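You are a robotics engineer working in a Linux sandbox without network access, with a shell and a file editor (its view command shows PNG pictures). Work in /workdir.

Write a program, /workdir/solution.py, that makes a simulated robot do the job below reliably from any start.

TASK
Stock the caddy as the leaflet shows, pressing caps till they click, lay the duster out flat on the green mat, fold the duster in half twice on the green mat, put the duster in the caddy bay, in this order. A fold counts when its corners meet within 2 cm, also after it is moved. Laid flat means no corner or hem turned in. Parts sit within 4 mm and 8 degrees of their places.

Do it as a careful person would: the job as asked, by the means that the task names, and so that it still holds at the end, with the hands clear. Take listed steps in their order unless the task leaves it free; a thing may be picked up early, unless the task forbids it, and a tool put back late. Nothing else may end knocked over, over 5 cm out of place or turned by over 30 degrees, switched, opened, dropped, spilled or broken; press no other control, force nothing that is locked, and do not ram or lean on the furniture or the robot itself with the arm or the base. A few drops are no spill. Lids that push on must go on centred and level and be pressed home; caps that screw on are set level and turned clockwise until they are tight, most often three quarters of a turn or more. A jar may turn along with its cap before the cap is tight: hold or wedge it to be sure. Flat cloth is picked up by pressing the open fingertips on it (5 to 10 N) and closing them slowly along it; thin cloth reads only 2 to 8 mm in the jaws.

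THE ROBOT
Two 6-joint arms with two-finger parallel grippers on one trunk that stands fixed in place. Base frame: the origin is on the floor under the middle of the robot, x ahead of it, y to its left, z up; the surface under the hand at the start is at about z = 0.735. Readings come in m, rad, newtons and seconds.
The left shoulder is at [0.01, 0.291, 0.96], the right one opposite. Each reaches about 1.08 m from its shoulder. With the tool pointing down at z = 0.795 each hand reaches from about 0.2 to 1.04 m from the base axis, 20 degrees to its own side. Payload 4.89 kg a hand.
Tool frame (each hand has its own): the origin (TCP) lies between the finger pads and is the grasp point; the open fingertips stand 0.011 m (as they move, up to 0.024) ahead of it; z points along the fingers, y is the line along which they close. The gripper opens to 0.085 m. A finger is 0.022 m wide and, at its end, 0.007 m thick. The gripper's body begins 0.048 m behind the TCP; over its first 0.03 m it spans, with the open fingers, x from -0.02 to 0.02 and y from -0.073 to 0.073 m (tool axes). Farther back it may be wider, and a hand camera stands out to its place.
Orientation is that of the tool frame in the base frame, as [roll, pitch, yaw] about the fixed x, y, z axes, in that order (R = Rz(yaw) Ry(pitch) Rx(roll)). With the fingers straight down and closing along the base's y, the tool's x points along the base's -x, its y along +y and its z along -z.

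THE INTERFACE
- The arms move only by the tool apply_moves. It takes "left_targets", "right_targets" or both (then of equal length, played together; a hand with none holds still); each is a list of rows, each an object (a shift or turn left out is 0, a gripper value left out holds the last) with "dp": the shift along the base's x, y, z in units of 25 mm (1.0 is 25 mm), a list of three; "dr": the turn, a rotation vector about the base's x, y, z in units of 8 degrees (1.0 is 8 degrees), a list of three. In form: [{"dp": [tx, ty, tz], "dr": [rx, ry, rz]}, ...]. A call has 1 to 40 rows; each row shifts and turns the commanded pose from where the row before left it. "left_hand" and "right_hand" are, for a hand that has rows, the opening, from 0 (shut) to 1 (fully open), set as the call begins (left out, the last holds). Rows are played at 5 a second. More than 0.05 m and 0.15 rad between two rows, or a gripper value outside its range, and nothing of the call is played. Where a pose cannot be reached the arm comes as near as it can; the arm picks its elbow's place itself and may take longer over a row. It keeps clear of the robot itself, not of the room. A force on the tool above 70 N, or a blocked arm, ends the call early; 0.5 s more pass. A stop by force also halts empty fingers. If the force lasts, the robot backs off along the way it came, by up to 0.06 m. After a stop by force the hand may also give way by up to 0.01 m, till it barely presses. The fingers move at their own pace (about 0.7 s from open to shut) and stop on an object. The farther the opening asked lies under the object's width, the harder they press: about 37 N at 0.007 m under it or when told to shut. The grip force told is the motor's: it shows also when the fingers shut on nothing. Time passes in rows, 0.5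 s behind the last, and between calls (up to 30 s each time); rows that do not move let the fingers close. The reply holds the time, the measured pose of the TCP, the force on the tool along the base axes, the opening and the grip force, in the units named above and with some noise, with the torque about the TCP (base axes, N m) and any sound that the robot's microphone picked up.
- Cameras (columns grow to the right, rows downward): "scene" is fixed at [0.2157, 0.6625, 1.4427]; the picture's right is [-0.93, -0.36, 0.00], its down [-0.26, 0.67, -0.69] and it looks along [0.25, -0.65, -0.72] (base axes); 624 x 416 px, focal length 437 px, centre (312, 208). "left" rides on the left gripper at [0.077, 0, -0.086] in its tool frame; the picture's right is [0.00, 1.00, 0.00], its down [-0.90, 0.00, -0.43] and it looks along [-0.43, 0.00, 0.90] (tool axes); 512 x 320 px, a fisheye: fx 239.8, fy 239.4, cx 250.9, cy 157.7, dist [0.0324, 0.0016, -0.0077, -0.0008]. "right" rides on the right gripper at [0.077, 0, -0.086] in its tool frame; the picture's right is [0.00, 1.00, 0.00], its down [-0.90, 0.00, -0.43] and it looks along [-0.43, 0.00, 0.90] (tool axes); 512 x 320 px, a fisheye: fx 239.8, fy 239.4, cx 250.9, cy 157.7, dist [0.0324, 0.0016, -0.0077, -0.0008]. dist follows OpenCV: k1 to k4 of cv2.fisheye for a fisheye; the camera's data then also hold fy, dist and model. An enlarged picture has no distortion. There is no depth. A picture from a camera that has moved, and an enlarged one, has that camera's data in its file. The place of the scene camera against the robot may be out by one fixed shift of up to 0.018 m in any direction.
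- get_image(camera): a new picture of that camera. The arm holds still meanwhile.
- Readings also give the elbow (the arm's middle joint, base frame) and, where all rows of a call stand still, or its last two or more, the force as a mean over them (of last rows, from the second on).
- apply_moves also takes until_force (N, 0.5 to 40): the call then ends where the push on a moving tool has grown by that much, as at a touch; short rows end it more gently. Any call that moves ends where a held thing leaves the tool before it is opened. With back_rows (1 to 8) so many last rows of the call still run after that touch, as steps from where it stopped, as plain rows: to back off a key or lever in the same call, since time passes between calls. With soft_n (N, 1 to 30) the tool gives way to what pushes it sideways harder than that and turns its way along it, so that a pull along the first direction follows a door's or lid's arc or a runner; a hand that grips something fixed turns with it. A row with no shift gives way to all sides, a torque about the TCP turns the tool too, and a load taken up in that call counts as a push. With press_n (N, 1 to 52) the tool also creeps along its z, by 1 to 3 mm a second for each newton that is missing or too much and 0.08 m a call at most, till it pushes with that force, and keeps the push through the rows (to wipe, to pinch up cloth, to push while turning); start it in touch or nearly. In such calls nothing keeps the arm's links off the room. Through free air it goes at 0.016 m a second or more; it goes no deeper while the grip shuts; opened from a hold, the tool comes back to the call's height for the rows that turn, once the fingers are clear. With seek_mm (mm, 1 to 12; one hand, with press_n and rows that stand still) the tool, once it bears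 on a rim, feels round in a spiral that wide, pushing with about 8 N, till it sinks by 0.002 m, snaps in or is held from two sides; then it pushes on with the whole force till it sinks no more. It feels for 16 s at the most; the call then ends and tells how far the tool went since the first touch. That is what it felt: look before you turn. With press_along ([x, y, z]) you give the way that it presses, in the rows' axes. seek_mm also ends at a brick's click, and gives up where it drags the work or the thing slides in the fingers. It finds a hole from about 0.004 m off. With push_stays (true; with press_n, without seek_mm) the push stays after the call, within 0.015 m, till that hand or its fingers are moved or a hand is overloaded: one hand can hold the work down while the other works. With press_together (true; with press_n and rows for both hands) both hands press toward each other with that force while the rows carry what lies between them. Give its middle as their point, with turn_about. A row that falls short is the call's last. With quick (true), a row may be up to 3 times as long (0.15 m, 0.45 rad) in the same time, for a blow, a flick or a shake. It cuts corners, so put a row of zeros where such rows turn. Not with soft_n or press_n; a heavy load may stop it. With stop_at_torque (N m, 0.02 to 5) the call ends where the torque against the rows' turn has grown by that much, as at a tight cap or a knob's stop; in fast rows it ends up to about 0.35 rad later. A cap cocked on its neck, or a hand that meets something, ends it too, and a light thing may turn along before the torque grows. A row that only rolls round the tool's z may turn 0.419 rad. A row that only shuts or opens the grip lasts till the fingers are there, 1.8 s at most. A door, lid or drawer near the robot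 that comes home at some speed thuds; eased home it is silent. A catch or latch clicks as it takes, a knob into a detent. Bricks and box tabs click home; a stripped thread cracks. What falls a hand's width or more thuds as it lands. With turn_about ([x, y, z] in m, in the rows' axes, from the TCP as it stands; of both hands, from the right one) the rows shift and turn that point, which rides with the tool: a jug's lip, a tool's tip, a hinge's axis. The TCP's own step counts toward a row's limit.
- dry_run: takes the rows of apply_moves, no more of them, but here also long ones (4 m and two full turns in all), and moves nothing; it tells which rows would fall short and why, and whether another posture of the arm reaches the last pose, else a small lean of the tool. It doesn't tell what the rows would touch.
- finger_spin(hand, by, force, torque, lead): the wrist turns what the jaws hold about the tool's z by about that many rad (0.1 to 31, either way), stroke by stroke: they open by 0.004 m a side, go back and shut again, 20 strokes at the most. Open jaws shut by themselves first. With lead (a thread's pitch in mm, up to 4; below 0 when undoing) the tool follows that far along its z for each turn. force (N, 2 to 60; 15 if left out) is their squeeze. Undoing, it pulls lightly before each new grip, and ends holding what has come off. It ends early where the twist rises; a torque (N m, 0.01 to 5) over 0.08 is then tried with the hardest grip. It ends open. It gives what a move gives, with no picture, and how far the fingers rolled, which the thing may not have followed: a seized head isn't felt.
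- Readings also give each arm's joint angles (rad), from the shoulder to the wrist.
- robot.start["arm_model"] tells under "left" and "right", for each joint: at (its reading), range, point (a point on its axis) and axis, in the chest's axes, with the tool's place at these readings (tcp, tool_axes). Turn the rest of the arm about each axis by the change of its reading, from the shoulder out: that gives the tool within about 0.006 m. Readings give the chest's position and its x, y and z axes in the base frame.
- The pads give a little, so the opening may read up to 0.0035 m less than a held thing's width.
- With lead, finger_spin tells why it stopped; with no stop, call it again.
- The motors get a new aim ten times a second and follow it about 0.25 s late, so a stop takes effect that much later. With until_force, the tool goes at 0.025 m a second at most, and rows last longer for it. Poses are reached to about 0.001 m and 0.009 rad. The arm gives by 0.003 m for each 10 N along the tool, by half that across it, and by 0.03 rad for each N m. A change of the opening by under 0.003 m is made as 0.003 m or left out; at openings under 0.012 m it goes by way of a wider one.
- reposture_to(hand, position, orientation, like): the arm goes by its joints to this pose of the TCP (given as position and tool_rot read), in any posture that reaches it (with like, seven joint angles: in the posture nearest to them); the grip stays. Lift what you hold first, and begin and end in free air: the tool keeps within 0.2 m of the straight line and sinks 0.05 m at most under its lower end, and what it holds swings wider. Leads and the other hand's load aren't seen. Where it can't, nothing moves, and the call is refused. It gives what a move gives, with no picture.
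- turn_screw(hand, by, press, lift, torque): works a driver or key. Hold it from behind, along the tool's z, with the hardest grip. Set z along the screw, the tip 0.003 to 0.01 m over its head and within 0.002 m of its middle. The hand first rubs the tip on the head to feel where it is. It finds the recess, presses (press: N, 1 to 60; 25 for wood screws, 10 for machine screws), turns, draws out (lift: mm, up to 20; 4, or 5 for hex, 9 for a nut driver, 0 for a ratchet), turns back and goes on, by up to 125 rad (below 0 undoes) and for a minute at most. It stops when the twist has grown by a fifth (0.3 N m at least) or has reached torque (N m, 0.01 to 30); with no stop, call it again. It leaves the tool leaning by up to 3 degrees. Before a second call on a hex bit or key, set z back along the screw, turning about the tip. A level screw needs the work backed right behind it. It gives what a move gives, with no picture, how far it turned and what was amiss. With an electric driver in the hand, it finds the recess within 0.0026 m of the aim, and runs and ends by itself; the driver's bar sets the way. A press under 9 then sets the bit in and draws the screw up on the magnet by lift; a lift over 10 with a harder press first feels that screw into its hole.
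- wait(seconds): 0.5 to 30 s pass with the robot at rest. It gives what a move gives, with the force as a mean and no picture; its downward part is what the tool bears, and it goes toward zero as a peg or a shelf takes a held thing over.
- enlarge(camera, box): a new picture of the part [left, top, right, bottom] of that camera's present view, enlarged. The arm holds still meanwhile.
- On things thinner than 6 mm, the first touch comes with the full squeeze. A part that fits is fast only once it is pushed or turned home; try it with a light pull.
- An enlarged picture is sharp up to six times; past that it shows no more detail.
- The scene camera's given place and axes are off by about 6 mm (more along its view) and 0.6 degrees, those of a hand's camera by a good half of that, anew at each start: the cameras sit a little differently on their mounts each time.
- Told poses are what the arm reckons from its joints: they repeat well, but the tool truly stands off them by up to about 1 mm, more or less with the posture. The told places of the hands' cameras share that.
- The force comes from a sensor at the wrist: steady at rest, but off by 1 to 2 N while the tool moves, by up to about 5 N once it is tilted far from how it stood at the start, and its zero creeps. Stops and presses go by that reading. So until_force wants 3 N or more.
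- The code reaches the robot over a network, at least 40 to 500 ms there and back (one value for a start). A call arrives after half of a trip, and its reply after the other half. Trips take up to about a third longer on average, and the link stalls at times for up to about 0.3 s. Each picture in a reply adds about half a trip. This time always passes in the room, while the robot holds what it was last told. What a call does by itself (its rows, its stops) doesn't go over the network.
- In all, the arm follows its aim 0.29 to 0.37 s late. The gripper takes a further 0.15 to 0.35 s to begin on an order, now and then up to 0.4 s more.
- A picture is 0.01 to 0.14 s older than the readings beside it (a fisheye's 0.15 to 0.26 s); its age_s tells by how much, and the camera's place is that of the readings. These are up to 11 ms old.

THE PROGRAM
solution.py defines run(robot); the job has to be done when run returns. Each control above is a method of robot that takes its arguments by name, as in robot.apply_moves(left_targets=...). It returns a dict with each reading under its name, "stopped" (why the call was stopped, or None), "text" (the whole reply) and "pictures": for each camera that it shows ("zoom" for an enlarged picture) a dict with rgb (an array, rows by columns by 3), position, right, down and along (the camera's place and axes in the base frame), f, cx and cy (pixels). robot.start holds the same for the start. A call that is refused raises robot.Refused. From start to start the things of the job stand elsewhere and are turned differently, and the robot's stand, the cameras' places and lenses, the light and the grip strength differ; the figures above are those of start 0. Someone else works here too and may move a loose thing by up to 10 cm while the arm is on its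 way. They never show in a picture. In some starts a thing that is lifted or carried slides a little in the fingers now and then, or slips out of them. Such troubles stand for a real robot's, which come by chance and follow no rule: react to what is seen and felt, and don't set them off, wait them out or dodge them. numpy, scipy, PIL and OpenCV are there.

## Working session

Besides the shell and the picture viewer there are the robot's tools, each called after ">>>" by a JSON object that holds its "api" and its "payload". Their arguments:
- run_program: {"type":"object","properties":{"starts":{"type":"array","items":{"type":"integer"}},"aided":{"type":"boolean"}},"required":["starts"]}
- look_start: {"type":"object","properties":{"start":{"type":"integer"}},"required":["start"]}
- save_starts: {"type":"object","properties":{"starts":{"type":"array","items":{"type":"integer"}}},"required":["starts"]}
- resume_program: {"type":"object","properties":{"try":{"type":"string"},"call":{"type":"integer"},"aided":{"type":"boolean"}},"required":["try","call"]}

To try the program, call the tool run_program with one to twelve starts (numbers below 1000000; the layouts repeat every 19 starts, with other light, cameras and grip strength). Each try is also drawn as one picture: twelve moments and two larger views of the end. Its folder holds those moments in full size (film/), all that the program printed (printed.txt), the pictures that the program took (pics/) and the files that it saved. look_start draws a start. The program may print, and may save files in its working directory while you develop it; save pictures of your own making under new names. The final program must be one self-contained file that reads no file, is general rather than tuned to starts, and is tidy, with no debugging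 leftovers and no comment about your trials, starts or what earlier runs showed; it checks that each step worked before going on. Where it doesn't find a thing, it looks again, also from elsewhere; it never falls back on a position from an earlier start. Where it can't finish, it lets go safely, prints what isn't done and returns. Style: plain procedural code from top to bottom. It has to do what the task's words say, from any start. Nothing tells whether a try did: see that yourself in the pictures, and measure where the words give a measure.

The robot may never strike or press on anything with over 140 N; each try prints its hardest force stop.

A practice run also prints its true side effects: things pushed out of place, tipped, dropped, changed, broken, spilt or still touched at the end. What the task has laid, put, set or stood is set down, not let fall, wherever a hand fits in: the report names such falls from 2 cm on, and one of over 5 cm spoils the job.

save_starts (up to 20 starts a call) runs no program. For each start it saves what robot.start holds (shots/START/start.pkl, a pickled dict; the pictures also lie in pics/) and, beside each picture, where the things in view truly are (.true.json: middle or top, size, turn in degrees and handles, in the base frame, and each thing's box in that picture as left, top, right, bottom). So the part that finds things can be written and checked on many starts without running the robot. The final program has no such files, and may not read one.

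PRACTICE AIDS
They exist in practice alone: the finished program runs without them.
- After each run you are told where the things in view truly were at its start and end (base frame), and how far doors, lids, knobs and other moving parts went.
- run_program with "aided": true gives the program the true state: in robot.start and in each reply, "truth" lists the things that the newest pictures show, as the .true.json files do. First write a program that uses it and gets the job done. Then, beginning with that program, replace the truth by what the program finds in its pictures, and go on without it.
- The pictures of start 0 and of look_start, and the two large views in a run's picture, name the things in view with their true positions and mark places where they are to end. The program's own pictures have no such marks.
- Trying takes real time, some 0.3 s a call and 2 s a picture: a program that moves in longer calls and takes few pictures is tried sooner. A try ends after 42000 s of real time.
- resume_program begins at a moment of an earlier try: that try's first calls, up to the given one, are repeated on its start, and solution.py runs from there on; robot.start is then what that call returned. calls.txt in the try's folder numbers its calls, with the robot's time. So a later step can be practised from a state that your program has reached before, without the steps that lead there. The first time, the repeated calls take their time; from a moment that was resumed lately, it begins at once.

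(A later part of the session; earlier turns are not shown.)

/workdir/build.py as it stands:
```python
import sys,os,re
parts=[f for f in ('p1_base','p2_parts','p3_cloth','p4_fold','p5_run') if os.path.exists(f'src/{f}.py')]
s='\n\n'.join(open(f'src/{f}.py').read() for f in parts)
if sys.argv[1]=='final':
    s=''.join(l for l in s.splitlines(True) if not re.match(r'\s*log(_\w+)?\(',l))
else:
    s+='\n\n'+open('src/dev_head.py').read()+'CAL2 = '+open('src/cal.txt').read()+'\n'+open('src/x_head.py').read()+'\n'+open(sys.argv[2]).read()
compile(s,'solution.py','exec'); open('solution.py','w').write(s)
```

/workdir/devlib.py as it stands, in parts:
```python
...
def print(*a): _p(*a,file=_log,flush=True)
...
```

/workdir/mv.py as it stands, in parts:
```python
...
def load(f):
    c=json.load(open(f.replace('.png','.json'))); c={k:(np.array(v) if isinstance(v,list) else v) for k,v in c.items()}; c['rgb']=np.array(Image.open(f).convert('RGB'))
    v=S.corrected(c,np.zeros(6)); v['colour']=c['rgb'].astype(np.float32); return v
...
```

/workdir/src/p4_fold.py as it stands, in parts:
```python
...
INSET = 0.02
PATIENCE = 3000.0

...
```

>>> {"api": "run_program", "payload": {"starts": [133,134,136,138,139,141,143,146,148,151], "aided": true}}

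```text
start 133: the program ran to its end; ended at 1103 s after 644 calls; force stops 0; side effects: none; picture: runs/093_start133/film.png
truly, at the start (base frame, m): cleaning caddy middle [0.417, -0.156, 0.748], turned -88.0 degrees; cleaner bottle middle [0.706, -0.31, 0.779], turned -120.0 degrees; swab tube middle [0.391, -0.35, 0.77], turned -94.0 degrees; dusting brush middle [0.513, -0.306, 0.775], turned -5.0 degrees; air blower middle [0.398, -0.481, 0.787], turned 50.0 degrees; bottle cap middle [0.591, -0.359, 0.747], turned 0.0 degrees; tube cap middle [0.521, -0.357, 0.745], turned -156.0 degrees; brush cap middle [0.323, -0.324, 0.749], turned 140.0 degrees; duster middle [0.694, -0.178, 0.755], its own corners [[0.612, -0.231, 0.739], [0.607, -0.146, 0.741], [0.744, -0.201, 0.755], [0.746, -0.27, 0.736]], 21% lying open; green mat top [0.458, 0.171, 0.737], turned -86.0 degrees; caddy bay top [0.393, -0.156, 0.741], turned -88.0 degrees; radio housing middle [0.563, -0.574, 0.795], turned -86.0 degrees; short antenna middle [0.628, -0.499, 0.784], turned 94.0 degrees; antenna holder middle [0.628, -0.499, 0.747], turned -86.0 degrees; channel knob middle [0.46, -0.531, 0.745], turned 94.0 degrees; volume knob middle [0.435, -0.612, 0.743], turned 94.0 degrees
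truly, at the end (base frame, m): cleaning caddy middle [0.411, -0.275, 0.748], turned -146.0 degrees; cleaner bottle middle [0.706, -0.31, 0.779], turned -120.0 degrees; swab tube middle [0.356, -0.4, 0.77], turned -107.0 degrees; dusting brush middle [0.541, -0.352, 0.775], turned 66.0 degrees; air blower middle [0.398, -0.481, 0.787], turned 50.0 degrees; bottle cap middle [0.591, -0.359, 0.747], turned 0.0 degrees; tube cap middle [0.522, -0.37, 0.745], turned -160.0 degrees; brush cap middle [0.313, -0.345, 0.749], turned -132.0 degrees; duster middle [0.389, -0.277, 0.745], its own corners [[0.403, -0.179, 0.743], [0.403, -0.183, 0.75], [0.411, -0.178, 0.754], [0.399, -0.181, 0.751]], 27% lying open; green mat top [0.458, 0.171, 0.737], turned -86.0 degrees; caddy bay top [0.397, -0.255, 0.741], turned -146.0 degrees; radio housing middle [0.563, -0.574, 0.795], turned -86.0 degrees; short antenna middle [0.628, -0.499, 0.784], turned 94.0 degrees; channel knob middle [0.46, -0.531, 0.745], turned 94.0 degrees; antenna holder middle [0.628, -0.499, 0.747], turned -86.0 degrees; volume knob middle [0.435, -0.612, 0.743], turned 94.0 degrees
truly, parts that move: spares carton right top flap turns from 90 (shut) to 0 (open) degrees: -0 at the start, -0 to -0 on the way, -0 at the end; spares carton back top flap turns from 90 (shut) to 0 (open) degrees: 0 at the start, 0 to 0 on the way, 0 at the end; spares carton right wall turns from 90 (shut) to 0 (open) degrees: 2 at the start, 2 to 2 on the way, 2 at the end; spares carton back wall turns from 90 (shut) to 0 (open) degrees: 178 at the start, 178 to 178 on the way, 178 at the end; spares carton right bottom flap turns from 90 (shut) to 0 (open) degrees: -0 at the start, -0 to -0 on the way, -0 at the end

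start 134: the program ran to its end; ended at 1041 s after 600 calls; force stops 0; side effects: none; picture: runs/093_start134/film.png
truly, at the start (base frame, m): cleaning caddy middle [0.565, -0.132, 0.748], turned -87.0 degrees; cleaner bottle middle [0.499, -0.41, 0.779], turned -176.0 degrees; swab tube middle [0.617, -0.461, 0.77], turned 43.0 degrees; dusting brush middle [0.84, -0.267, 0.775], turned -11.0 degrees; air blower middle [0.647, -0.348, 0.787], turned -141.0 degrees; bottle cap middle [0.498, -0.324, 0.747], turned 63.0 degrees; tube cap middle [0.708, -0.272, 0.745], turned 56.0 degrees; brush cap middle [0.674, -0.422, 0.749], turned -103.0 degrees; duster middle [0.831, -0.123, 0.755], its own corners [[0.77, -0.166, 0.736], [0.747, -0.094, 0.756], [0.919, -0.096, 0.736], [0.895, -0.179, 0.743]], 23% lying open; green mat top [0.624, 0.196, 0.737], turned -87.0 degrees; caddy bay top [0.541, -0.134, 0.741], turned -87.0 degrees; channel knob middle [0.615, -0.505, 0.745], turned 93.0 degrees; radio housing middle [0.717, -0.55, 0.795], turned -87.0 degrees; short antenna middle [0.784, -0.477, 0.784], turned 93.0 degrees; volume knob middle [0.589, -0.587, 0.743], turned 93.0 degrees; antenna holder middle [0.784, -0.477, 0.747], turned -87.0 degrees
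truly, at the end (base frame, m): cleaning caddy middle [0.569, -0.248, 0.748], turned -147.0 degrees; cleaner bottle middle [0.499, -0.41, 0.779], turned -176.0 degrees; swab tube middle [0.619, -0.464, 0.77], turned 44.0 degrees; dusting brush middle [0.84, -0.267, 0.775], turned -11.0 degrees; air blower middle [0.614, -0.431, 0.755], turned 139.0 degrees; bottle cap middle [0.486, -0.336, 0.747], turned 68.0 degrees; tube cap middle [0.738, -0.302, 0.745], turned 58.0 degrees; brush cap middle [0.674, -0.422, 0.749], turned -103.0 degrees; duster middle [0.619, 0.183, 0.741], its own corners [[0.737, 0.075, 0.778], [0.726, 0.327, 0.738], [0.454, 0.309, 0.744], [0.52, 0.04, 0.738]], 88% lying open; green mat top [0.624, 0.196, 0.737], turned -87.0 degrees; caddy bay top [0.556, -0.228, 0.741], turned -147.0 degrees; channel knob middle [0.615, -0.505, 0.745], turned 93.0 degrees; volume knob middle [0.589, -0.587, 0.743], turned 93.0 degrees; radio housing middle [0.717, -0.55, 0.795], turned -87.0 degrees
truly, parts that move: spares carton right bottom flap turns from 90 (shut) to 0 (open) degrees: -0 at the start, -0 to -0 on the way, -0 at the end; spares carton back bottom flap turns from 90 (shut) to 0 (open) degrees: 0 at the start, 0 to 0 on the way, 0 at the end; spares carton right wall turns from 90 (shut) to 0 (open) degrees: 2 at the start, 2 to 2 on the way, 2 at the end; spares carton back wall turns from 90 (shut) to 0 (open) degrees: 178 at the start, 178 to 178 on the way, 178 at the end; spares carton right top flap turns from 90 (shut) to 0 (open) degrees: -0 at the start, -0 to -0 on the way, -0 at the end; spares carton back top flap turns from 90 (shut) to 0 (open) degrees: 0 at the start, 0 to 0 on the way, 0 at the end

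start 136: the program ran to its end; ended at 940 s after 433 calls; force stops 0; side effects: none; picture: runs/093_start136/film.png
truly, at the start (base frame, m): cleaning caddy middle [0.483, -0.076, 0.749], turned -8.0 degrees; cleaner bottle middle [0.679, -0.267, 0.779], turned 90.0 degrees; swab tube middle [0.621, -0.363, 0.77], turned -79.0 degrees; dusting brush middle [0.394, -0.436, 0.775], turned -48.0 degrees; air blower middle [0.46, -0.406, 0.787], turned -134.0 degrees; bottle cap middle [0.475, -0.286, 0.747], turned 101.0 degrees; tube cap middle [0.686, -0.358, 0.745], turned 106.0 degrees; brush cap middle [0.829, -0.255, 0.749], turned -89.0 degrees; duster middle [0.73, -0.116, 0.755], its own corners [[0.672, -0.162, 0.736], [0.645, -0.092, 0.756], [0.816, -0.084, 0.736], [0.798, -0.168, 0.743]], 23% lying open; green mat top [0.505, 0.19, 0.737], turned -84.0 degrees; caddy bay top [0.48, -0.101, 0.742], turned -8.0 degrees; short antenna middle [0.703, -0.472, 0.784], turned 96.0 degrees; radio housing middle [0.641, -0.549, 0.795], turned -84.0 degrees; antenna holder middle [0.703, -0.472, 0.747], turned -84.0 degrees; channel knob middle [0.536, -0.51, 0.745], turned 96.0 degrees; volume knob middle [0.515, -0.593, 0.743], turned 96.0 degrees
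truly, at the end (base frame, m): cleaning caddy middle [0.477, -0.252, 0.748], turned 116.0 degrees; cleaner bottle middle [0.679, -0.267, 0.779], turned 90.0 degrees; swab tube middle [0.621, -0.363, 0.77], turned -79.0 degrees; dusting brush middle [0.394, -0.436, 0.775], turned -48.0 degrees; air blower middle [0.46, -0.406, 0.787], turned -134.0 degrees; bottle cap middle [0.594, -0.383, 0.747], turned 146.0 degrees; tube cap middle [0.686, -0.358, 0.745], turned 106.0 degrees; brush cap middle [0.829, -0.255, 0.749], turned -89.0 degrees; duster middle [0.622, 0.17, 0.742], its own corners [[0.438, 0.186, 0.742], [0.645, 0.359, 0.759], [0.679, 0.101, 0.744], [0.627, 0.048, 0.738]], 71% lying open; green mat top [0.505, 0.19, 0.737], turned -84.0 degrees; caddy bay top [0.499, -0.241, 0.741], turned 116.0 degrees; channel knob middle [0.536, -0.51, 0.745], turned 96.0 degrees; radio housing middle [0.641, -0.549, 0.795], turned -84.0 degrees; volume knob middle [0.515, -0.593, 0.743], turned 96.0 degrees; short antenna middle [0.703, -0.472, 0.784], turned 96.0 degrees; leaflet middle [0.844, 0.206, 0.868], turned -83.0 degrees
truly, parts that move: spares carton right wall turns from 90 (shut) to 0 (open) degrees: 2 at the start, 2 to 2 on the way, 2 at the end; spares carton right top flap turns from 90 (shut) to 0 (open) degrees: -0 at the start, -0 to -0 on the way, -0 at the end; spares carton back wall turns from 90 (shut) to 0 (open) degrees: 178 at the start, 178 to 178 on the way, 178 at the end; spares carton back top flap turns from 90 (shut) to 0 (open) degrees: 0 at the start, 0 to 0 on the way, 0 at the end; spares carton right bottom flap turns from 90 (shut) to 0 (open) degrees: -0 at the start, -0 to -0 on the way, -0 at the end

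start 138: the program ran to its end; ended at 564 s after 336 calls; force stops 0; side effects: none; picture: runs/093_start138/film.png
truly, at the start (base frame, m): cleaning caddy middle [0.469, -0.051, 0.749], turned 176.0 degrees; cleaner bottle middle [0.514, -0.304, 0.779], turned -54.0 degrees; swab tube middle [0.421, -0.316, 0.77], turned -65.0 degrees; dusting brush middle [0.62, -0.139, 0.775], turned -63.0 degrees; air blower middle [0.795, -0.251, 0.787], turned 152.0 degrees; bottle cap middle [0.701, -0.277, 0.747], turned -35.0 degrees; tube cap middle [0.576, -0.314, 0.745], turned 58.0 degrees; brush cap middle [0.74, -0.372, 0.749], turned 121.0 degrees; duster middle [0.774, -0.115, 0.755], its own corners [[0.708, -0.15, 0.736], [0.695, -0.076, 0.756], [0.865, -0.099, 0.736], [0.831, -0.179, 0.743]], 23% lying open; green mat top [0.609, 0.227, 0.737], turned -94.0 degrees; caddy bay top [0.471, -0.027, 0.742], turned 176.0 degrees; radio housing middle [0.608, -0.525, 0.795], turned -94.0 degrees; short antenna middle [0.683, -0.461, 0.784], turned 86.0 degrees; channel knob middle [0.512, -0.468, 0.745], turned 86.0 degrees; antenna holder middle [0.683, -0.461, 0.747], turned -94.0 degrees; volume knob middle [0.476, -0.545, 0.743], turned 86.0 degrees
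truly, at the end (base frame, m): cleaning caddy middle [0.503, -0.207, 0.748], turned -154.0 degrees; cleaner bottle middle [0.531, -0.352, 0.779], turned -66.0 degrees; swab tube middle [0.422, -0.349, 0.77], turned -87.0 degrees; dusting brush middle [0.649, -0.175, 0.749], turned -121.0 degrees; air blower middle [0.795, -0.251, 0.787], turned 152.0 degrees; bottle cap middle [0.701, -0.277, 0.747], turned -35.0 degrees; tube cap middle [0.581, -0.33, 0.745], turned 52.0 degrees; brush cap middle [0.74, -0.372, 0.749], turned 121.0 degrees; duster middle [0.482, -0.203, 0.745], its own corners [[0.507, -0.109, 0.747], [0.52, -0.109, 0.747], [0.506, -0.107, 0.751], [0.509, -0.108, 0.742]], 27% lying open; green mat top [0.609, 0.227, 0.737], turned -94.0 degrees; caddy bay top [0.492, -0.185, 0.741], turned -154.0 degrees; radio housing middle [0.608, -0.525, 0.795], turned -94.0 degrees; channel knob middle [0.512, -0.468, 0.745], turned 86.0 degrees; volume knob middle [0.476, -0.545, 0.743], turned 86.0 degrees; short antenna middle [0.683, -0.461, 0.784], turned 86.0 degrees; antenna holder middle [0.683, -0.461, 0.747], turned -94.0 degrees
truly, parts that move: spares carton right bottom flap turns from 90 (shut) to 0 (open) degrees: -0 at the start, -0 to -0 on the way, -0 at the end; spares carton back bottom flap turns from 90 (shut) to 0 (open) degrees: 0 at the start, 0 to 0 on the way, 0 at the end; spares carton right wall turns from 90 (shut) to 0 (open) degrees: 2 at the start, 2 to 2 on the way, 2 at the end; spares carton back wall turns from 90 (shut) to 0 (open) degrees: 178 at the start, 178 to 178 on the way, 178 at the end; spares carton right top flap turns from 90 (shut) to 0 (open) degrees: -0 at the start, -0 to -0 on the way, -0 at the end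; spares carton back top flap turns from 90 (shut) to 0 (open) degrees: 0 at the start, 0 to 0 on the way, 0 at the end

start 139: the program ran to its end; ended at 530 s after 325 calls; force stops 0; side effects: none; picture: runs/093_start139/film.png
truly, at the start (base frame, m): cleaning caddy middle [0.45, 0.02, 0.749], turned 1.0 degrees; cleaner bottle middle [0.683, -0.187, 0.779], turned 134.0 degrees; swab tube middle [0.416, -0.159, 0.77], turned -113.0 degrees; dusting brush middle [0.42, -0.247, 0.775], turned 179.0 degrees; air blower middle [0.491, -0.188, 0.787], turned -41.0 degrees; bottle cap middle [0.605, -0.207, 0.747], turned 1.0 degrees; tube cap middle [0.619, -0.076, 0.745], turned 112.0 degrees; brush cap middle [0.729, -0.095, 0.749], turned 32.0 degrees; duster middle [0.709, 0.032, 0.755], its own corners [[0.651, -0.014, 0.736], [0.624, 0.056, 0.756], [0.795, 0.064, 0.736], [0.777, -0.02, 0.743]], 23% lying open; green mat top [0.484, 0.338, 0.737], turned -84.0 degrees; caddy bay top [0.45, -0.005, 0.742], turned 1.0 degrees; short antenna middle [0.683, -0.324, 0.784], turned 96.0 degrees; radio housing middle [0.621, -0.401, 0.795], turned -84.0 degrees; antenna holder middle [0.683, -0.324, 0.747], turned -84.0 degrees; channel knob middle [0.516, -0.363, 0.745], turned 96.0 degrees; volume knob middle [0.495, -0.445, 0.743], turned 96.0 degrees
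truly, at the end (base frame, m): cleaning caddy middle [0.457, -0.108, 0.748], turned 116.0 degrees; cleaner bottle middle [0.683, -0.187, 0.779], turned 134.0 degrees; swab tube middle [0.466, -0.232, 0.77], turned -158.0 degrees; dusting brush middle [0.421, -0.25, 0.775], turned 178.0 degrees; air blower middle [0.588, -0.223, 0.787], turned -69.0 degrees; bottle cap middle [0.609, -0.205, 0.747], turned 3.0 degrees; tube cap middle [0.619, -0.076, 0.745], turned 112.0 degrees; brush cap middle [0.729, -0.095, 0.749], turned 32.0 degrees; duster middle [0.463, -0.114, 0.746], its own corners [[0.483, -0.019, 0.744], [0.486, -0.018, 0.742], [0.488, -0.02, 0.755], [0.499, -0.02, 0.743]], 26% lying open; green mat top [0.484, 0.338, 0.737], turned -84.0 degrees; caddy bay top [0.479, -0.097, 0.741], turned 116.0 degrees; radio housing middle [0.621, -0.401, 0.795], turned -84.0 degrees; volume knob middle [0.495, -0.445, 0.743], turned 96.0 degrees; channel knob middle [0.516, -0.363, 0.745], turned 96.0 degrees; short antenna middle [0.683, -0.324, 0.784], turned 96.0 degrees; antenna holder middle [0.683, -0.324, 0.747], turned -84.0 degrees
truly, parts that move: spares carton right top flap turns from 90 (shut) to 0 (open) degrees: -0 at the start, -0 to -0 on the way, -0 at the end; spares carton back top flap turns from 90 (shut) to 0 (open) degrees: 0 at the start, 0 to 0 on the way, 0 at the end; spares carton right wall turns from 90 (shut) to 0 (open) degrees: 2 at the start, 2 to 2 on the way, 2 at the end; spares carton right bottom flap turns from 90 (shut) to 0 (open) degrees: -0 at the start, -0 to -0 on the way, -0 at the end

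start 141: the program ran to its end; ended at 758 s after 403 calls; force stops 0; side effects: none; picture: runs/093_start141/film.png
truly, at the start (base frame, m): cleaning caddy middle [0.427, 0.073, 0.749], turned -13.0 degrees; cleaner bottle middle [0.548, -0.149, 0.779], turned -127.0 degrees; swab tube middle [0.617, -0.165, 0.77], turned -22.0 degrees; dusting brush middle [0.503, -0.336, 0.775], turned 158.0 degrees; air blower middle [0.398, -0.262, 0.787], turned -16.0 degrees; bottle cap middle [0.714, -0.2, 0.747], turned -107.0 degrees; tube cap middle [0.316, -0.268, 0.745], turned -72.0 degrees; brush cap middle [0.557, -0.217, 0.749], turned 40.0 degrees; duster middle [0.69, -0.027, 0.755], its own corners [[0.627, -0.066, 0.736], [0.608, 0.007, 0.756], [0.779, -0.004, 0.736], [0.751, -0.086, 0.743]], 23% lying open; green mat top [0.502, 0.304, 0.737], turned -90.0 degrees; caddy bay top [0.422, 0.05, 0.742], turned -13.0 degrees; short antenna middle [0.622, -0.377, 0.784], turned 90.0 degrees; radio housing middle [0.552, -0.447, 0.795], turned -90.0 degrees; antenna holder middle [0.622, -0.377, 0.747], turned -90.0 degrees; leaflet middle [0.832, 0.282, 0.868], turned -92.0 degrees; channel knob middle [0.452, -0.396, 0.745], turned 90.0 degrees
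truly, at the end (base frame, m): cleaning caddy middle [0.431, -0.135, 0.748], turned 110.0 degrees; cleaner bottle middle [0.588, -0.152, 0.779], turned -148.0 degrees; swab tube middle [0.617, -0.165, 0.77], turned -22.0 degrees; dusting brush middle [0.503, -0.336, 0.775], turned 158.0 degrees; air blower middle [0.438, -0.315, 0.759], turned 19.0 degrees; bottle cap middle [0.714, -0.2, 0.747], turned -107.0 degrees; tube cap middle [0.317, -0.271, 0.745], turned -76.0 degrees; brush cap middle [0.579, -0.239, 0.749], turned -52.0 degrees; duster middle [0.441, -0.149, 0.745], its own corners [[0.485, -0.06, 0.749], [0.473, -0.059, 0.748], [0.479, -0.06, 0.742], [0.48, -0.059, 0.748]], 26% lying open; green mat top [0.502, 0.304, 0.737], turned -90.0 degrees; caddy bay top [0.454, -0.127, 0.741], turned 110.0 degrees; radio housing middle [0.552, -0.447, 0.795], turned -90.0 degrees; channel knob middle [0.452, -0.396, 0.745], turned 90.0 degrees; short antenna middle [0.622, -0.377, 0.784], turned 90.0 degrees; volume knob middle [0.421, -0.476, 0.743], turned 90.0 degrees; antenna holder middle [0.622, -0.377, 0.747], turned -90.0 degrees
truly, parts that move: spares carton right wall turns from 90 (shut) to 0 (open) degrees: 2 at the start, 2 to 2 on the way, 2 at the end; spares carton right top flap turns from 90 (shut) to 0 (open) degrees: -0 at the start, -0 to -0 on the way, -0 at the end; spares carton right bottom flap turns from 90 (shut) to 0 (open) degrees: -0 at the start, -0 to -0 on the way, -0 at the end

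start 143: the program ran to its end; ended at 837 s after 448 calls; force stops 0; side effects: none; picture: runs/093_start143/film.png
truly, at the start (base frame, m): cleaning caddy middle [0.559, -0.126, 0.749], turned -173.0 degrees; cleaner bottle middle [0.831, -0.364, 0.779], turned -97.0 degrees; swab tube middle [0.428, -0.458, 0.77], turned 99.0 degrees; dusting brush middle [0.749, -0.344, 0.775], turned 35.0 degrees; air blower middle [0.669, -0.457, 0.787], turned 7.0 degrees; bottle cap middle [0.688, -0.343, 0.747], turned 108.0 degrees; tube cap middle [0.62, -0.521, 0.745], turned -6.0 degrees; brush cap middle [0.437, -0.565, 0.749], turned 157.0 degrees; duster middle [0.78, -0.197, 0.755], its own corners [[0.716, -0.236, 0.736], [0.698, -0.163, 0.756], [0.869, -0.175, 0.736], [0.841, -0.257, 0.743]], 23% lying open; green mat top [0.593, 0.134, 0.737], turned -91.0 degrees; caddy bay top [0.556, -0.102, 0.742], turned -173.0 degrees; radio housing middle [0.64, -0.617, 0.795], turned -91.0 degrees; short antenna middle [0.711, -0.548, 0.784], turned 89.0 degrees; channel knob middle [0.541, -0.566, 0.745], turned 89.0 degrees; volume knob middle [0.51, -0.646, 0.743], turned 89.0 degrees; antenna holder middle [0.711, -0.548, 0.747], turned -91.0 degrees
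truly, at the end (base frame, m): cleaning caddy middle [0.514, -0.304, 0.748], turned -151.0 degrees; cleaner bottle middle [0.831, -0.364, 0.779], turned -97.0 degrees; swab tube middle [0.428, -0.458, 0.77], turned 99.0 degrees; dusting brush middle [0.749, -0.344, 0.775], turned 35.0 degrees; air blower middle [0.669, -0.457, 0.787], turned 7.0 degrees; bottle cap middle [0.688, -0.343, 0.747], turned 108.0 degrees; tube cap middle [0.62, -0.521, 0.745], turned -6.0 degrees; brush cap middle [0.437, -0.565, 0.749], turned 157.0 degrees; duster middle [0.503, -0.302, 0.746], its own corners [[0.526, -0.206, 0.749], [0.528, -0.207, 0.742], [0.524, -0.211, 0.753], [0.535, -0.209, 0.747]], 27% lying open; green mat top [0.593, 0.134, 0.737], turned -91.0 degrees; caddy bay top [0.502, -0.283, 0.741], turned -151.0 degrees; channel knob middle [0.541, -0.566, 0.745], turned 89.0 degrees; short antenna middle [0.711, -0.548, 0.784], turned 89.0 degrees; radio housing middle [0.64, -0.617, 0.795], turned -91.0 degrees; antenna holder middle [0.711, -0.548, 0.747], turned -91.0 degrees; volume knob middle [0.51, -0.646, 0.743], turned 89.0 degrees
truly, parts that move: spares carton right bottom flap turns from 90 (shut) to 0 (open) degrees: -0 at the start, -0 to -0 on the way, -0 at the end; spares carton back bottom flap turns from 90 (shut) to 0 (open) degrees: 0 at the start, 0 to 0 on the way, 0 at the end; spares carton right wall turns from 90 (shut) to 0 (open) degrees: 2 at the start, 2 to 2 on the way, 2 at the end; spares carton back wall turns from 90 (shut) to 0 (open) degrees: 178 at the start, 178 to 178 on the way, 178 at the end; spares carton right top flap turns from 90 (shut) to 0 (open) degrees: -0 at the start, -0 to -0 on the way, -0 at the end; spares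 carton back top flap turns from 90 (shut) to 0 (open) degrees: 0 at the start, 0 to 0 on the way, 0 at the end

start 146: the program ran to its end; ended at 604 s after 339 calls; force stops 0; side effects: none; picture: runs/093_start146/film.png
truly, at the start (base frame, m): cleaning caddy middle [0.543, 0.019, 0.749], turned -172.0 degrees; cleaner bottle middle [0.684, -0.173, 0.779], turned -92.0 degrees; swab tube middle [0.467, -0.287, 0.77], turned -89.0 degrees; dusting brush middle [0.835, -0.236, 0.775], turned 44.0 degrees; air blower middle [0.563, -0.196, 0.787], turned 171.0 degrees; bottle cap middle [0.6, -0.303, 0.747], turned -79.0 degrees; tube cap middle [0.436, -0.193, 0.745], turned -112.0 degrees; brush cap middle [0.824, -0.129, 0.749], turned 153.0 degrees; duster middle [0.834, -0.021, 0.755], its own corners [[0.775, -0.066, 0.736], [0.749, 0.004, 0.756], [0.92, 0.01, 0.736], [0.901, -0.074, 0.743]], 23% lying open; green mat top [0.612, 0.288, 0.737], turned -84.0 degrees; caddy bay top [0.54, 0.043, 0.742], turned -172.0 degrees; radio housing middle [0.74, -0.453, 0.795], turned -84.0 degrees; channel knob middle [0.636, -0.413, 0.745], turned 96.0 degrees; short antenna middle [0.803, -0.377, 0.784], turned 96.0 degrees; antenna holder middle [0.803, -0.377, 0.747], turned -84.0 degrees; volume knob middle [0.614, -0.496, 0.743], turned 96.0 degrees
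truly, at the end (base frame, m): cleaning caddy middle [0.579, -0.157, 0.748], turned -145.0 degrees; cleaner bottle middle [0.714, -0.248, 0.779], turned -94.0 degrees; swab tube middle [0.467, -0.287, 0.77], turned -89.0 degrees; dusting brush middle [0.835, -0.236, 0.775], turned 44.0 degrees; air blower middle [0.673, -0.339, 0.757], turned -134.0 degrees; bottle cap middle [0.605, -0.328, 0.747], turned -81.0 degrees; tube cap middle [0.436, -0.193, 0.745], turned -112.0 degrees; brush cap middle [0.824, -0.129, 0.749], turned 153.0 degrees; duster middle [0.56, -0.156, 0.745], its own corners [[0.571, -0.06, 0.75], [0.581, -0.058, 0.75], [0.57, -0.06, 0.754], [0.573, -0.058, 0.742]], 27% lying open; green mat top [0.612, 0.288, 0.737], turned -84.0 degrees; caddy bay top [0.565, -0.137, 0.741], turned -145.0 degrees; short antenna middle [0.803, -0.377, 0.784], turned 96.0 degrees; channel knob middle [0.636, -0.413, 0.745], turned 96.0 degrees; volume knob middle [0.614, -0.496, 0.743], turned 96.0 degrees; radio housing middle [0.74, -0.453, 0.795], turned -84.0 degrees; antenna holder middle [0.803, -0.377, 0.747], turned -84.0 degrees
truly, parts that move: spares carton right bottom flap turns from 90 (shut) to 0 (open) degrees: -0 at the start, -0 to -0 on the way, -0 at the end; spares carton right wall turns from 90 (shut) to 0 (open) degrees: 2 at the start, 2 to 2 on the way, 2 at the end; spares carton back bottom flap turns from 90 (shut) to 0 (open) degrees: 0 at the start, 0 to 0 on the way, 0 at the end; spares carton back wall turns from 90 (shut) to 0 (open) degrees: 178 at the start, 178 to 178 on the way, 178 at the end; spares carton right top flap turns from 90 (shut) to 0 (open) degrees: -0 at the start, -0 to -0 on the way, -0 at the end;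 spares carton back top flap turns from 90 (shut) to 0 (open) degrees: 0 at the start, 0 to 0 on the way, 0 at the end

start 148: the program ran to its end; ended at 897 s after 486 calls; force stops 0; side effects: none; picture: runs/093_start148/film.png
truly, at the start (base frame, m): cleaning caddy middle [0.554, -0.035, 0.749], turned 65.0 degrees; cleaner bottle middle [0.503, -0.372, 0.779], turned 90.0 degrees; swab tube middle [0.669, -0.415, 0.77], turned 64.0 degrees; dusting brush middle [0.461, -0.317, 0.775], turned 146.0 degrees; air blower middle [0.444, -0.248, 0.787], turned -83.0 degrees; bottle cap middle [0.675, -0.221, 0.747], turned -176.0 degrees; tube cap middle [0.771, -0.16, 0.745], turned 12.0 degrees; brush cap middle [0.562, -0.463, 0.749], turned 28.0 degrees; duster middle [0.839, -0.075, 0.754], its own corners [[0.751, -0.135, 0.741], [0.757, -0.052, 0.742], [0.9, -0.083, 0.756], [0.885, -0.158, 0.736]], 20% lying open; green mat top [0.58, 0.242, 0.737], turned -84.0 degrees; caddy bay top [0.576, -0.045, 0.742], turned 65.0 degrees; channel knob middle [0.613, -0.458, 0.745], turned 96.0 degrees; radio housing middle [0.718, -0.497, 0.795], turned -84.0 degrees; short antenna middle [0.78, -0.419, 0.784], turned 96.0 degrees; leaflet middle [0.921, 0.24, 0.868], turned -84.0 degrees; volume knob middle [0.593, -0.541, 0.743], turned 96.0 degrees
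truly, at the end (base frame, m): cleaning caddy middle [0.556, -0.203, 0.748], turned 116.0 degrees; cleaner bottle middle [0.518, -0.386, 0.779], turned 99.0 degrees; swab tube middle [0.669, -0.415, 0.77], turned 64.0 degrees; dusting brush middle [0.479, -0.395, 0.749], turned 127.0 degrees; air blower middle [0.475, -0.356, 0.787], turned 175.0 degrees; bottle cap middle [0.718, -0.216, 0.747], turned -179.0 degrees; tube cap middle [0.771, -0.16, 0.745], turned 12.0 degrees; brush cap middle [0.562, -0.463, 0.749], turned 28.0 degrees; duster middle [0.56, -0.211, 0.746], its own corners [[0.583, -0.117, 0.742], [0.579, -0.115, 0.747], [0.588, -0.113, 0.748], [0.586, -0.117, 0.746]], 26% lying open; green mat top [0.58, 0.242, 0.737], turned -84.0 degrees; caddy bay top [0.578, -0.192, 0.741], turned 116.0 degrees; short antenna middle [0.78, -0.419, 0.784], turned 96.0 degrees; channel knob middle [0.613, -0.458, 0.745], turned 96.0 degrees; antenna holder middle [0.78, -0.419, 0.747], turned -84.0 degrees; volume knob middle [0.593, -0.541, 0.743], turned 96.0 degrees; radio housing middle [0.718, -0.497, 0.795], turned -84.0 degrees
truly, parts that move: spares carton right wall turns from 90 (shut) to 0 (open) degrees: 2 at the start, 2 to 2 on the way, 2 at the end; spares carton right bottom flap turns from 90 (shut) to 0 (open) degrees: -0 at the start, -0 to -0 on the way, -0 at the end; spares carton back wall turns from 90 (shut) to 0 (open) degrees: 178 at the start, 178 to 178 on the way, 178 at the end; spares carton back bottom flap turns from 90 (shut) to 0 (open) degrees: 0 at the start, 0 to 0 on the way, 0 at the end; spares carton right top flap turns from 90 (shut) to 0 (open) degrees: -0 at the start, -0 to -0 on the way, -0 at the end; spares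 carton back top flap turns from 90 (shut) to 0 (open) degrees: 0 at the start, 0 to 0 on the way, 0 at the end

start 151: the program ran to its end; ended at 903 s after 504 calls; force stops 0; side effects: none; picture: runs/093_start151/film.png
truly, at the start (base frame, m): cleaning caddy middle [0.57, -0.133, 0.748], turned -93.0 degrees; cleaner bottle middle [0.715, -0.275, 0.779], turned 90.0 degrees; swab tube middle [0.502, -0.428, 0.77], turned -87.0 degrees; dusting brush middle [0.557, -0.375, 0.775], turned 169.0 degrees; air blower middle [0.439, -0.301, 0.787], turned 75.0 degrees; bottle cap middle [0.619, -0.276, 0.747], turned -73.0 degrees; tube cap middle [0.701, -0.411, 0.745], turned -121.0 degrees; brush cap middle [0.628, -0.396, 0.749], turned 127.0 degrees; duster middle [0.822, -0.19, 0.757], its own corners [[0.784, -0.228, 0.736], [0.737, -0.176, 0.743], [0.84, -0.208, 0.796], [0.877, -0.29, 0.736]], 20% lying open; green mat top [0.653, 0.189, 0.737], turned -93.0 degrees; caddy bay top [0.545, -0.132, 0.741], turned -93.0 degrees; radio housing middle [0.672, -0.563, 0.795], turned -93.0 degrees; channel knob middle [0.575, -0.508, 0.745], turned 87.0 degrees; short antenna middle [0.745, -0.496, 0.784], turned 87.0 degrees; volume knob middle [0.541, -0.587, 0.743], turned 87.0 degrees; antenna holder middle [0.745, -0.496, 0.747], turned -93.0 degrees
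truly, at the end (base frame, m): cleaning caddy middle [0.556, -0.249, 0.748], turned -153.0 degrees; cleaner bottle middle [0.726, -0.296, 0.779], turned 105.0 degrees; swab tube middle [0.5, -0.43, 0.77], turned -82.0 degrees; dusting brush middle [0.509, -0.404, 0.775], turned -178.0 degrees; air blower middle [0.435, -0.299, 0.787], turned 78.0 degrees; bottle cap middle [0.537, -0.421, 0.747], turned -61.0 degrees; tube cap middle [0.701, -0.411, 0.745], turned -121.0 degrees; brush cap middle [0.628, -0.396, 0.749], turned 127.0 degrees; duster middle [0.634, 0.188, 0.739], its own corners [[0.51, 0.35, 0.738], [0.779, 0.314, 0.741], [0.765, 0.028, 0.741], [0.49, 0.074, 0.755]], 97% lying open; green mat top [0.653, 0.189, 0.737], turned -93.0 degrees; caddy bay top [0.545, -0.227, 0.741], turned -153.0 degrees; channel knob middle [0.575, -0.508, 0.745], turned 87.0 degrees; radio housing middle [0.672, -0.563, 0.795], turned -93.0 degrees; volume knob middle [0.541, -0.587, 0.743], turned 87.0 degrees; short antenna middle [0.745, -0.496, 0.784], turned 87.0 degrees
truly, parts that move: spares carton right bottom flap turns from 90 (shut) to 0 (open) degrees: -0 at the start, -0 to -0 on the way, -0 at the end; spares carton back bottom flap turns from 90 (shut) to 0 (open) degrees: 0 at the start, 0 to 0 on the way, 0 at the end; spares carton right wall turns from 90 (shut) to 0 (open) degrees: 2 at the start, 2 to 2 on the way, 2 at the end; spares carton back wall turns from 90 (shut) to 0 (open) degrees: 178 at the start, 178 to 178 on the way, 178 at the end; spares carton right top flap turns from 90 (shut) to 0 (open) degrees: -0 at the start, -0 to -0 on the way, -0 at the end; spares carton back top flap turns from 90 (shut) to 0 (open) degrees: 0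 at the start, 0 to 0 on the way, 0 at the end
```

```bash
cd /workdir && ./steps.sh 093 && python3 f3.py 093 | head -20
```

```text
133: |c106  S0 p65 T.23@136 p40 sp139 L.39@163 p19 sp193 L.45@190 |c198 .2 S0 same p24,32 sp195 |c228 .46 S0 flip p19,24 sp226 |c258 .82 S0 flip p40,24 sp257 |c288 .88 S0 flip STOP297 p24,19 sp263 |c318 .86 S0 d13 d6 |c342 1.02 S0 w12 |c357 1.02 S0 d9 |c371 1.02 S0 flip STOP382 p0,16 p29 p19 sp253 |c427 1.02 S0 d6 w8 |c449 1.0 S0 d8 w36 |c489 1.0 S0 d12 |c503 1.02 S0 |c529 1.02 S0 p24,24 str29 |c606 .26 S1 s029 DONE644 SPREAD14 t1103 w68m
134: |c88  S0 p27 T.36@118 p19 sp263 L.45@145 p24 sp22 L.75@172 |c180 .22 S0 flip p19,27 sp239 |c210 .77 S0 d12 w28 |c242 .98 S0 p24,27 str32 |c319 .25 S0 p27 T.21@349 p84 sp197 L.37@376 p32 p27 sp161 L.31@416 p16 |c438 .25 S0 p0 p32 T.29@471 p32 sp275 L.39@498 p35 p24 sp171 L.6@538 p24 sp29 L.45@565 p27 sp197 L.87@592 |c600 .31 S0 t1041 w85m
136: |c91  S0 p33 T.35@121 p20 sp236 L.42@148 p23 sp223 L.53@175 STOP182 p23 sp224 L.6@202 |c211 .22 S0 flip p33,40 sp194 |c243 .61 S0 flip p13,36 p33 sp222 |c283 .82 S0 p36 T.26@313 p23 sp213 L.33@340 p76 p40 p26 sp227 L.57@393 STOP400 p26 sp311 L.7@420 |c433 .32 S0 t939 w76m
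138: |c88  S0 p37 T.33@118 STOP127 p0 p20 sp178 L.54@158 |c167 .22 S0 flip p24,24 sp268 |c197 .53 S0 d6 w8 |c221 .99 S0 p24,24 str27 |c298 .25 S1 s037 DONE336 SPREAD15 t564 w31m
139: |c91  S0 p27 T.34@121 p24 sp232 L.46@148 |c157 .22 S0 flip p27,24 sp273 |c187 .5 S0 w15 |c206 .97 S0 p24,24 str24 |c285 .25 S1 s035 DONE325 SPREAD16 t530 w30m
141: |c90  S0 p29 T.33@119 p29 sp216 L.41@146 p21 sp221 L.59@173 |c181 .22 S0 flip p21,15 p25 sp243 |c224 .58 S0 d12 w37 |c264 .96 S0 d6 d9 |c286 .98 S0 p25,25 str29 |c364 .25 S1 s025 DONE403 SPREAD12 t757 w46m
143: |c87  S0 p29 T.3@117 p23 sp251 L.34@144 p23 sp235 L.71@171 |c179 .22 S0 flip p23,23 sp253 |c209 .7 S0 d18 |c224 .97 S0 w18 |c242 .97 S0 flip p36,21 sp262 |c272 .99 S0 w21 |c291 .99 S0 d14 w19 |c320 .99 S0 d9 |c333 1.0 S0 p23,23 str29 |c410 .25 S1 s031 DONE448 SPREAD13 t837 w50m
146: |c97  S0 p40 T.37@128 p0 p19 sp203 L.53@168 |c177 .23 S0 flip p25,19 sp243 |c207 .5 S0 d18 |c223 .98 S0 p28,25 str25 |c300 .25 S1 s031 DONE339 SPREAD13 t604 w35m
148: |c91  S0 p0 p36 T.26@134 p65 sp205 L.37@161 p23 sp222 L.38@188 p29 sp202 L.67@215 |c224 .19 S0 flip p29,20 sp257 |c254 .73 S0 d12 d11 |c278 .99 S0 d8 w10 |c302 .99 S0 d7 w10 |c326 1.0 S0 flip p23,23 sp264 |c356 1.0 S0 w11 |c370 1.01 S0 STOP377 p23,23 str23 |c447 .26 S1 s040 DONE486 SPREAD9 t896 w59m
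151: |c88  S0 p44 T.28@118 p23 sp178 L.51@145 |c154 .18 S0 flip p23,23 sp235 |c184 .51 S0 w32 |c210 .96 S0 w27 |c232 .97 S0 p29,29 str29 |c309 .25 S0 p23 T.48@334 p29 sp367 L.44@361 |c375 .25 S0 p0 p23 T.29@408 p29 sp261 L.49@435 |c444 .4 S0 flip p29,36 sp222 |c474 .5 S0 flip p23,29 sp255 |c504 .77 S0 t903 w62m
093_start133 (  1,  0, 0) ( -1,  0, 6) ( 12, -1,11) ( -1,  4, 7) xy 14 3D 15 adj 14 14 strip [ 0  3 -5 -4] [ 0 10  8  7]
093_start133 (  1,  2, 0) ( -1, -2, 7) (  8, -2,11) ( -3,  2, 8) xy 11 3D 13 adj 11 12 strip [ 0  3 -5 -4] [ 0 10  8  7]
093_start134 (  4, -3, 0) ( -4,  3, 2) (  7, -1,12) (-11,  9,12) xy 20 3D 22 adj 20 22 strip [-4  6 -3  0] [ 2 12  7  0]
093_start138 (  2,  0, 0) ( -2,  0, 5) ( 12, -5, 5) (  0,  7, 9) xy 17 3D 18 adj 17 18 strip [ 4 -2  2 -3] [ 0 11  2  0]
093_start138 (  1,  0, 0) ( -1,  0, 5) ( 10, -6, 5) ( -1,  2, 9) xy 13 3D 14 adj 13 14 strip [ 4 -2  2 -3] [ 0 11  2  0]
093_start139 (  2, -3, 0) ( -2,  3, 0) (  9,  0, 3) (  4,  8,16) xy 12 3D 19 adj 12 19 strip [ 2 -1 -1  4] [0 4 8 0]
093_start139 (  1,  0, 0) ( -1,  0, 2) ( 11, -9, 1) (  2, -3,13) xy 15 3D 16 adj 15 16 strip [ 2 -1 -1  4] [0 4 8 0]
093_start141 (  0,  0, 0) (  0,  0, 4) (  9, -2, 7) ( -5,  5, 6) xy 16 3D 16 adj 16 16 strip [-1 -1 -5 -1] [0 8 9 7]
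093_start141 (  0,  0, 0) (  0,  0, 6) (  4, -3, 7) ( -6,  3, 6) xy 12 3D 12 adj 12 12 strip [-1 -1 -5 -1] [0 8 9 7]
093_start143 (  1, -3, 0) ( -1,  3, 4) (  5, -4, 4) ( -3,  4,13) xy 12 3D 15 adj 12 15 strip [ 2 -2  3  2] [ 0  5 15  5]
093_start143 (  0, -1, 0) (  0,  1, 7) (  5, -6, 5) ( -4, -2,11) xy 10 3D 12 adj 10 12 strip [ 2 -2  3  2] [ 0  5 15  5]
093_start146 (  3, -1, 0) ( -3,  1, 9) (  8, -3, 8) (  0,  5,13) xy 12 3D 15 adj 12 15 strip [ 0 -2 -2  0] [ 0 14  4  0]
093_start146 (  1,  0, 0) ( -1,  0, 8) (  7, -5, 8) ( -2,  0,12) xy 11 3D 12 adj 11 12 strip [ 0 -2 -2  0] [ 0 14  4  0]
093_start148 ( -2,  1, 0) (  2, -1, 3) (  9,  1, 6) ( -1,  7, 3) xy 11 3D 12 adj 11 12 strip [ 2  4  1 -5] [ 0 14 12 12]
093_start148 ( -1,  0, 0) (  1,  0, 4) (  5,  1, 6) ( -3,  4, 5) xy 9 3D 9 adj 9 9 strip [ 2  4  1 -5] [ 0 14 12 12]
093_start151 (  0,  0, 0) (  0,  0, 5) (  9, -8, 7) ( -6,  7, 8) xy 21 3D 21 adj 21 21 strip [-1  0 -5 -7] [ 0 23  2  0]
0 ['-2: 14.1/21.2', '0: 13.9/21.2', '2: 13.9/21.2', '4: 14.2/21.9', '6: 14.8/23.4']
-3 ['-2: 13.8/21.2', '0: 13.8/21.6', '2: 14.0/22.8', '4: 14.4/24.1', '6: 15.1/25.5']
-6 ['-2: 14.0/23.3', '0: 14.2/24.2', '2: 14.6/25.2', '4: 15.2/26.4', '6: 16.0/27.7']
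-9 ['-2: 15.3/26.0', '0: 15.5/26.8', '2: 16.0/27.8', '4: 16.7/28.8', '6: 17.5/30.0']
```

```bash
cd /workdir && python3 s7.py 093; cat > s8.py <<'P'
import pickle
R=pickle.load(open('/workdir/corners.pkl','rb'))
for kind in ('wipe','draw'):
  print(kind)
  L=['%s:%d %d %2.0f w%2.0f t%2.0f z%2.0f>%2.0f t%2.0f z%2.0f'%(r[9:],n,i%2,A['lack'],A['w'],A['true'],A['z'],B['lack'],B['true'],B['z']) for r,n,i,k,A,B in sorted([x for x in R if x[3]==kind and (kind=='wipe' or x[4]['lack']>7.5)],key=lambda x:x[4]['lack'])]
  m=-(-len(L)//3)
  for j in range(m): print(' | '.join(L[j::m]))
P
python3 s8.py
```

```text
34
wipe
133:427 1  8 w25 t10 z 0> 7 t10 z 0 | 133:342 1 12 w31 t27 z11> 9 t16 z17 | 151:210 1 27 w35 t42 z25> 4 t10 z17
138:197 1  8 w29 t13 z 8> 2 t 2 z 7 | 139:187 1 15 w30 t31 z10> 4 t 9 z16 | 134:210 1 28 w65 t36 z13> 8 t13 z 6
148:278 1 10 w32 t19 z10> 7 t12 z16 | 143:224 1 18 w18 t19 z 3>18 t24 z 0 | 151:184 1 32 w41 t67 z 2>27 t42 z25
148:302 1 10 w15 t14 z 7> 4 t 7 z 5 | 143:291 1 19 w45 t28 z16> 9 t13 z15 | 133:449 1 37 w41 t58 z14>12 t14 z 7
148:356 1 11 w27 t18 z 9> 4 t 6 z 8 | 143:272 1 21 w30 t31 z16>14 t15 z 8 | 141:224 1 37 w34 t77 z 6> 9 t 9 z 5
draw
148:278 1  8 w13 t14 z12>10 t14 z 7 | 134:210 1 11 w13 t12 z 0> 4 t 5 z 2 | 143:291 1 14 w19 t15 z 8> 3 t 2 z 4
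141:264 1  9 w11 t 9 z 5> 7 t 8 z 4 | 141:224 1 12 w12 t10 z 0> 6 t 4 z 0 | 143:209 1 18 w16 t20 z 6>18 t19 z 3
133:357 1  9 w24 t16 z17>11 t24 z10 | 133:489 1 12 w16 t14 z 7> 7 t 8 z 5 | 146:207 1 18 w18 t21 z11> 4 t 5 z 6
143:320 1  9 w18 t13 z15> 4 t 7 z13 | 148:254 1 12 w21 t23 z15>10 t19 z10
148:254 1 11 w11 t21 z28> 8 t14 z12 | 133:318 1 13 w17 t28 z12>12 t27 z11
```

```bash
cd /workdir && sed -i 's/^PATIENCE = 3000.0/PATIENCE = 4500.0/' src/p4_fold.py && python3 build.py final && wc solution.py && awk 'length>130{print FILENAME":"NR": "length}' solution.py | wc -l && awk 'length>130{print NR": "$0}' solution.py; python3 - <<'P'
import ast,re
s=open('/workdir/solution.py').read(); t=ast.parse(s)
names=[n.name for n in t.body if isinstance(n,ast.FunctionDef)]+[x.id for n in t.body if isinstance(n,ast.Assign) for y in n.targets for x in ast.walk(y) if isinstance(x,ast.Name)]
print('unused',[n for n in names if len(re.findall(r'\b'+n+r'\b',s))<2])
import builtins
glob=set(names)|set(dir(builtins))|{'cv2','np','ndimage','least_squares','ConvexHull','Rotation'}
for f in t.body:
    if isinstance(f,ast.FunctionDef):
        st={x.id for x in ast.walk(f) if isinstance(x,ast.Name) and isinstance(x.ctx,ast.Store)}|{x.arg for x in ast.walk(f) if isinstance(x,ast.arg)}|{x.name for x in ast.walk(f) if isinstance(x,(ast.FunctionDef,ast.ExceptHandler)) and x is not f}
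        ld={x.id for x in ast.walk(f) if isinstance(x,ast.Name) and isinstance(x.ctx,ast.Load)}
        if st-ld-{'_',None}: print(f.name,'unused local',st-ld-{'_'})
        if ld-st-glob: print(f.name,'undefined',ld-st-glob)
print([l for l in s.splitlines() if '#' in l and not l.startswith('# ---')])
P
```

```text
 1857 10911 87187 solution.py
19
97:     """The pose with the shut fingertips at the point, the fingers pointing and closing those ways, and a yaw near the one given."""
699:     return ndimage.gaussian_filter(busy + 0.2 * ~seen, 2.5), ndimage.gaussian_filter(1.0 * paint(colour, "yellow"), 1.0), places[0, 0]
1188:     """Is this, but for a spot that a hand hides, the outline of the duster with so many folds, flush and with nothing turned in?"""
1225:     closer = {hand: raised(shifted(goal, [0.0, -0.008 * SIDE[hand], 0.0]), 0.758 - 0.01 * SIDE[hand]) for hand, goal in goals.items()}
1264:         goals = middle + 0.04 * UP, mat_point(-0.08, 0.0, min(middle[2] + 0.04, MAT_TOP + 0.25)), mat_point(0.07, 0.0, MAT_TOP + 0.03)
1356:     """Pinch the duster as far out that way as a margin inside its outline allows; if that is no good, go on to the next margin."""
1360:     spots = [max(filter(clear_of_caddy, grid[depths > margin]), key=lambda spot: spot @ way[:2], default=None) for margin in margins]
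1462:         if touch_down({hand: grip_across(ends[hand] - 0.03 * side * way, way, -side * 0.6, 0.785) for hand, side in SIDE.items()}, 0.036):
1557:     """Look at the duster that is folded once; the middle of its fold, its axes and the places of both grips, or None if it lies badly."""
1592:     """The right hand lifts the near end until it stands as a taut triangle, and the left one takes both its layers by their faces."""
1597:     stops = within_reach(*({"left": shifted(grip, dip * tool_axes(grip)[:, 2] + rise * UP)} for dip, rise in course), level_pads=True)
1609:     """Lay the strip's near end over onto the far one, on a path that leaves it hanging slack so that the fold comes in the middle."""
1615:     for roll, run, height in ((1.67, 0.035, 0.139), (2.02, 0.375, 0.109), (2.4, 0.70, 0.064), (2.8, 0.93, 0.029), (3.0, 1.0, 0.0165)):
1616:         stops.append(at_fold(strip, np.pi / 2, roll, place=(run * (strip["radius"] - 0.005), 0.0, height * strip["radius"] / 0.131))
1617:                      | at_hem(strip, np.pi / 2, min(roll, 2.2), place=(run * (strip["far"][0] - 0.0205), strip["far"][1] - 0.031, 1.03 * height)))
1631:     """Look aslant at the packet's loose corner: the tips in its outline and, last, that of the top layer, whose hems cast shadows."""
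1697:             on_tips(corner - 0.01 * inward + 0.022 * UP, grip[3], grip[4:]), on_tips(bay - 0.20 * way + 0.025 * UP, yaw, -0.6 * way),
1699:             on_tips(bay - 0.05 * way + 0.043 * UP, yaw, -0.5 * way), on_tips(bay + 0.06 * way + 0.04 * UP, yaw, 0.2 * heading(sockets)),
1747:     """Take the caddy by a side wall, if it can be the one that goes ahead, lift it a little and set it down as the goal stands."""
unused ['force', 'TURN_X', 'TURN_Y']
check_hold unused local {'name'}
['# Hue from and to, in degrees, and the least and most saturation.', '# lead: how far it slides into its place. grip and waist: where to hold it standing and lying.', '# spare: how much higher it can be held to keep the duster out of the grip.', "# The caddy's own axes start under the middle of the bay, with x toward the sockets.", '# Ways in which a fit may shift and turn a thing.', "# The gripper's knuckles, body and camera, in the tool's axes."]
```

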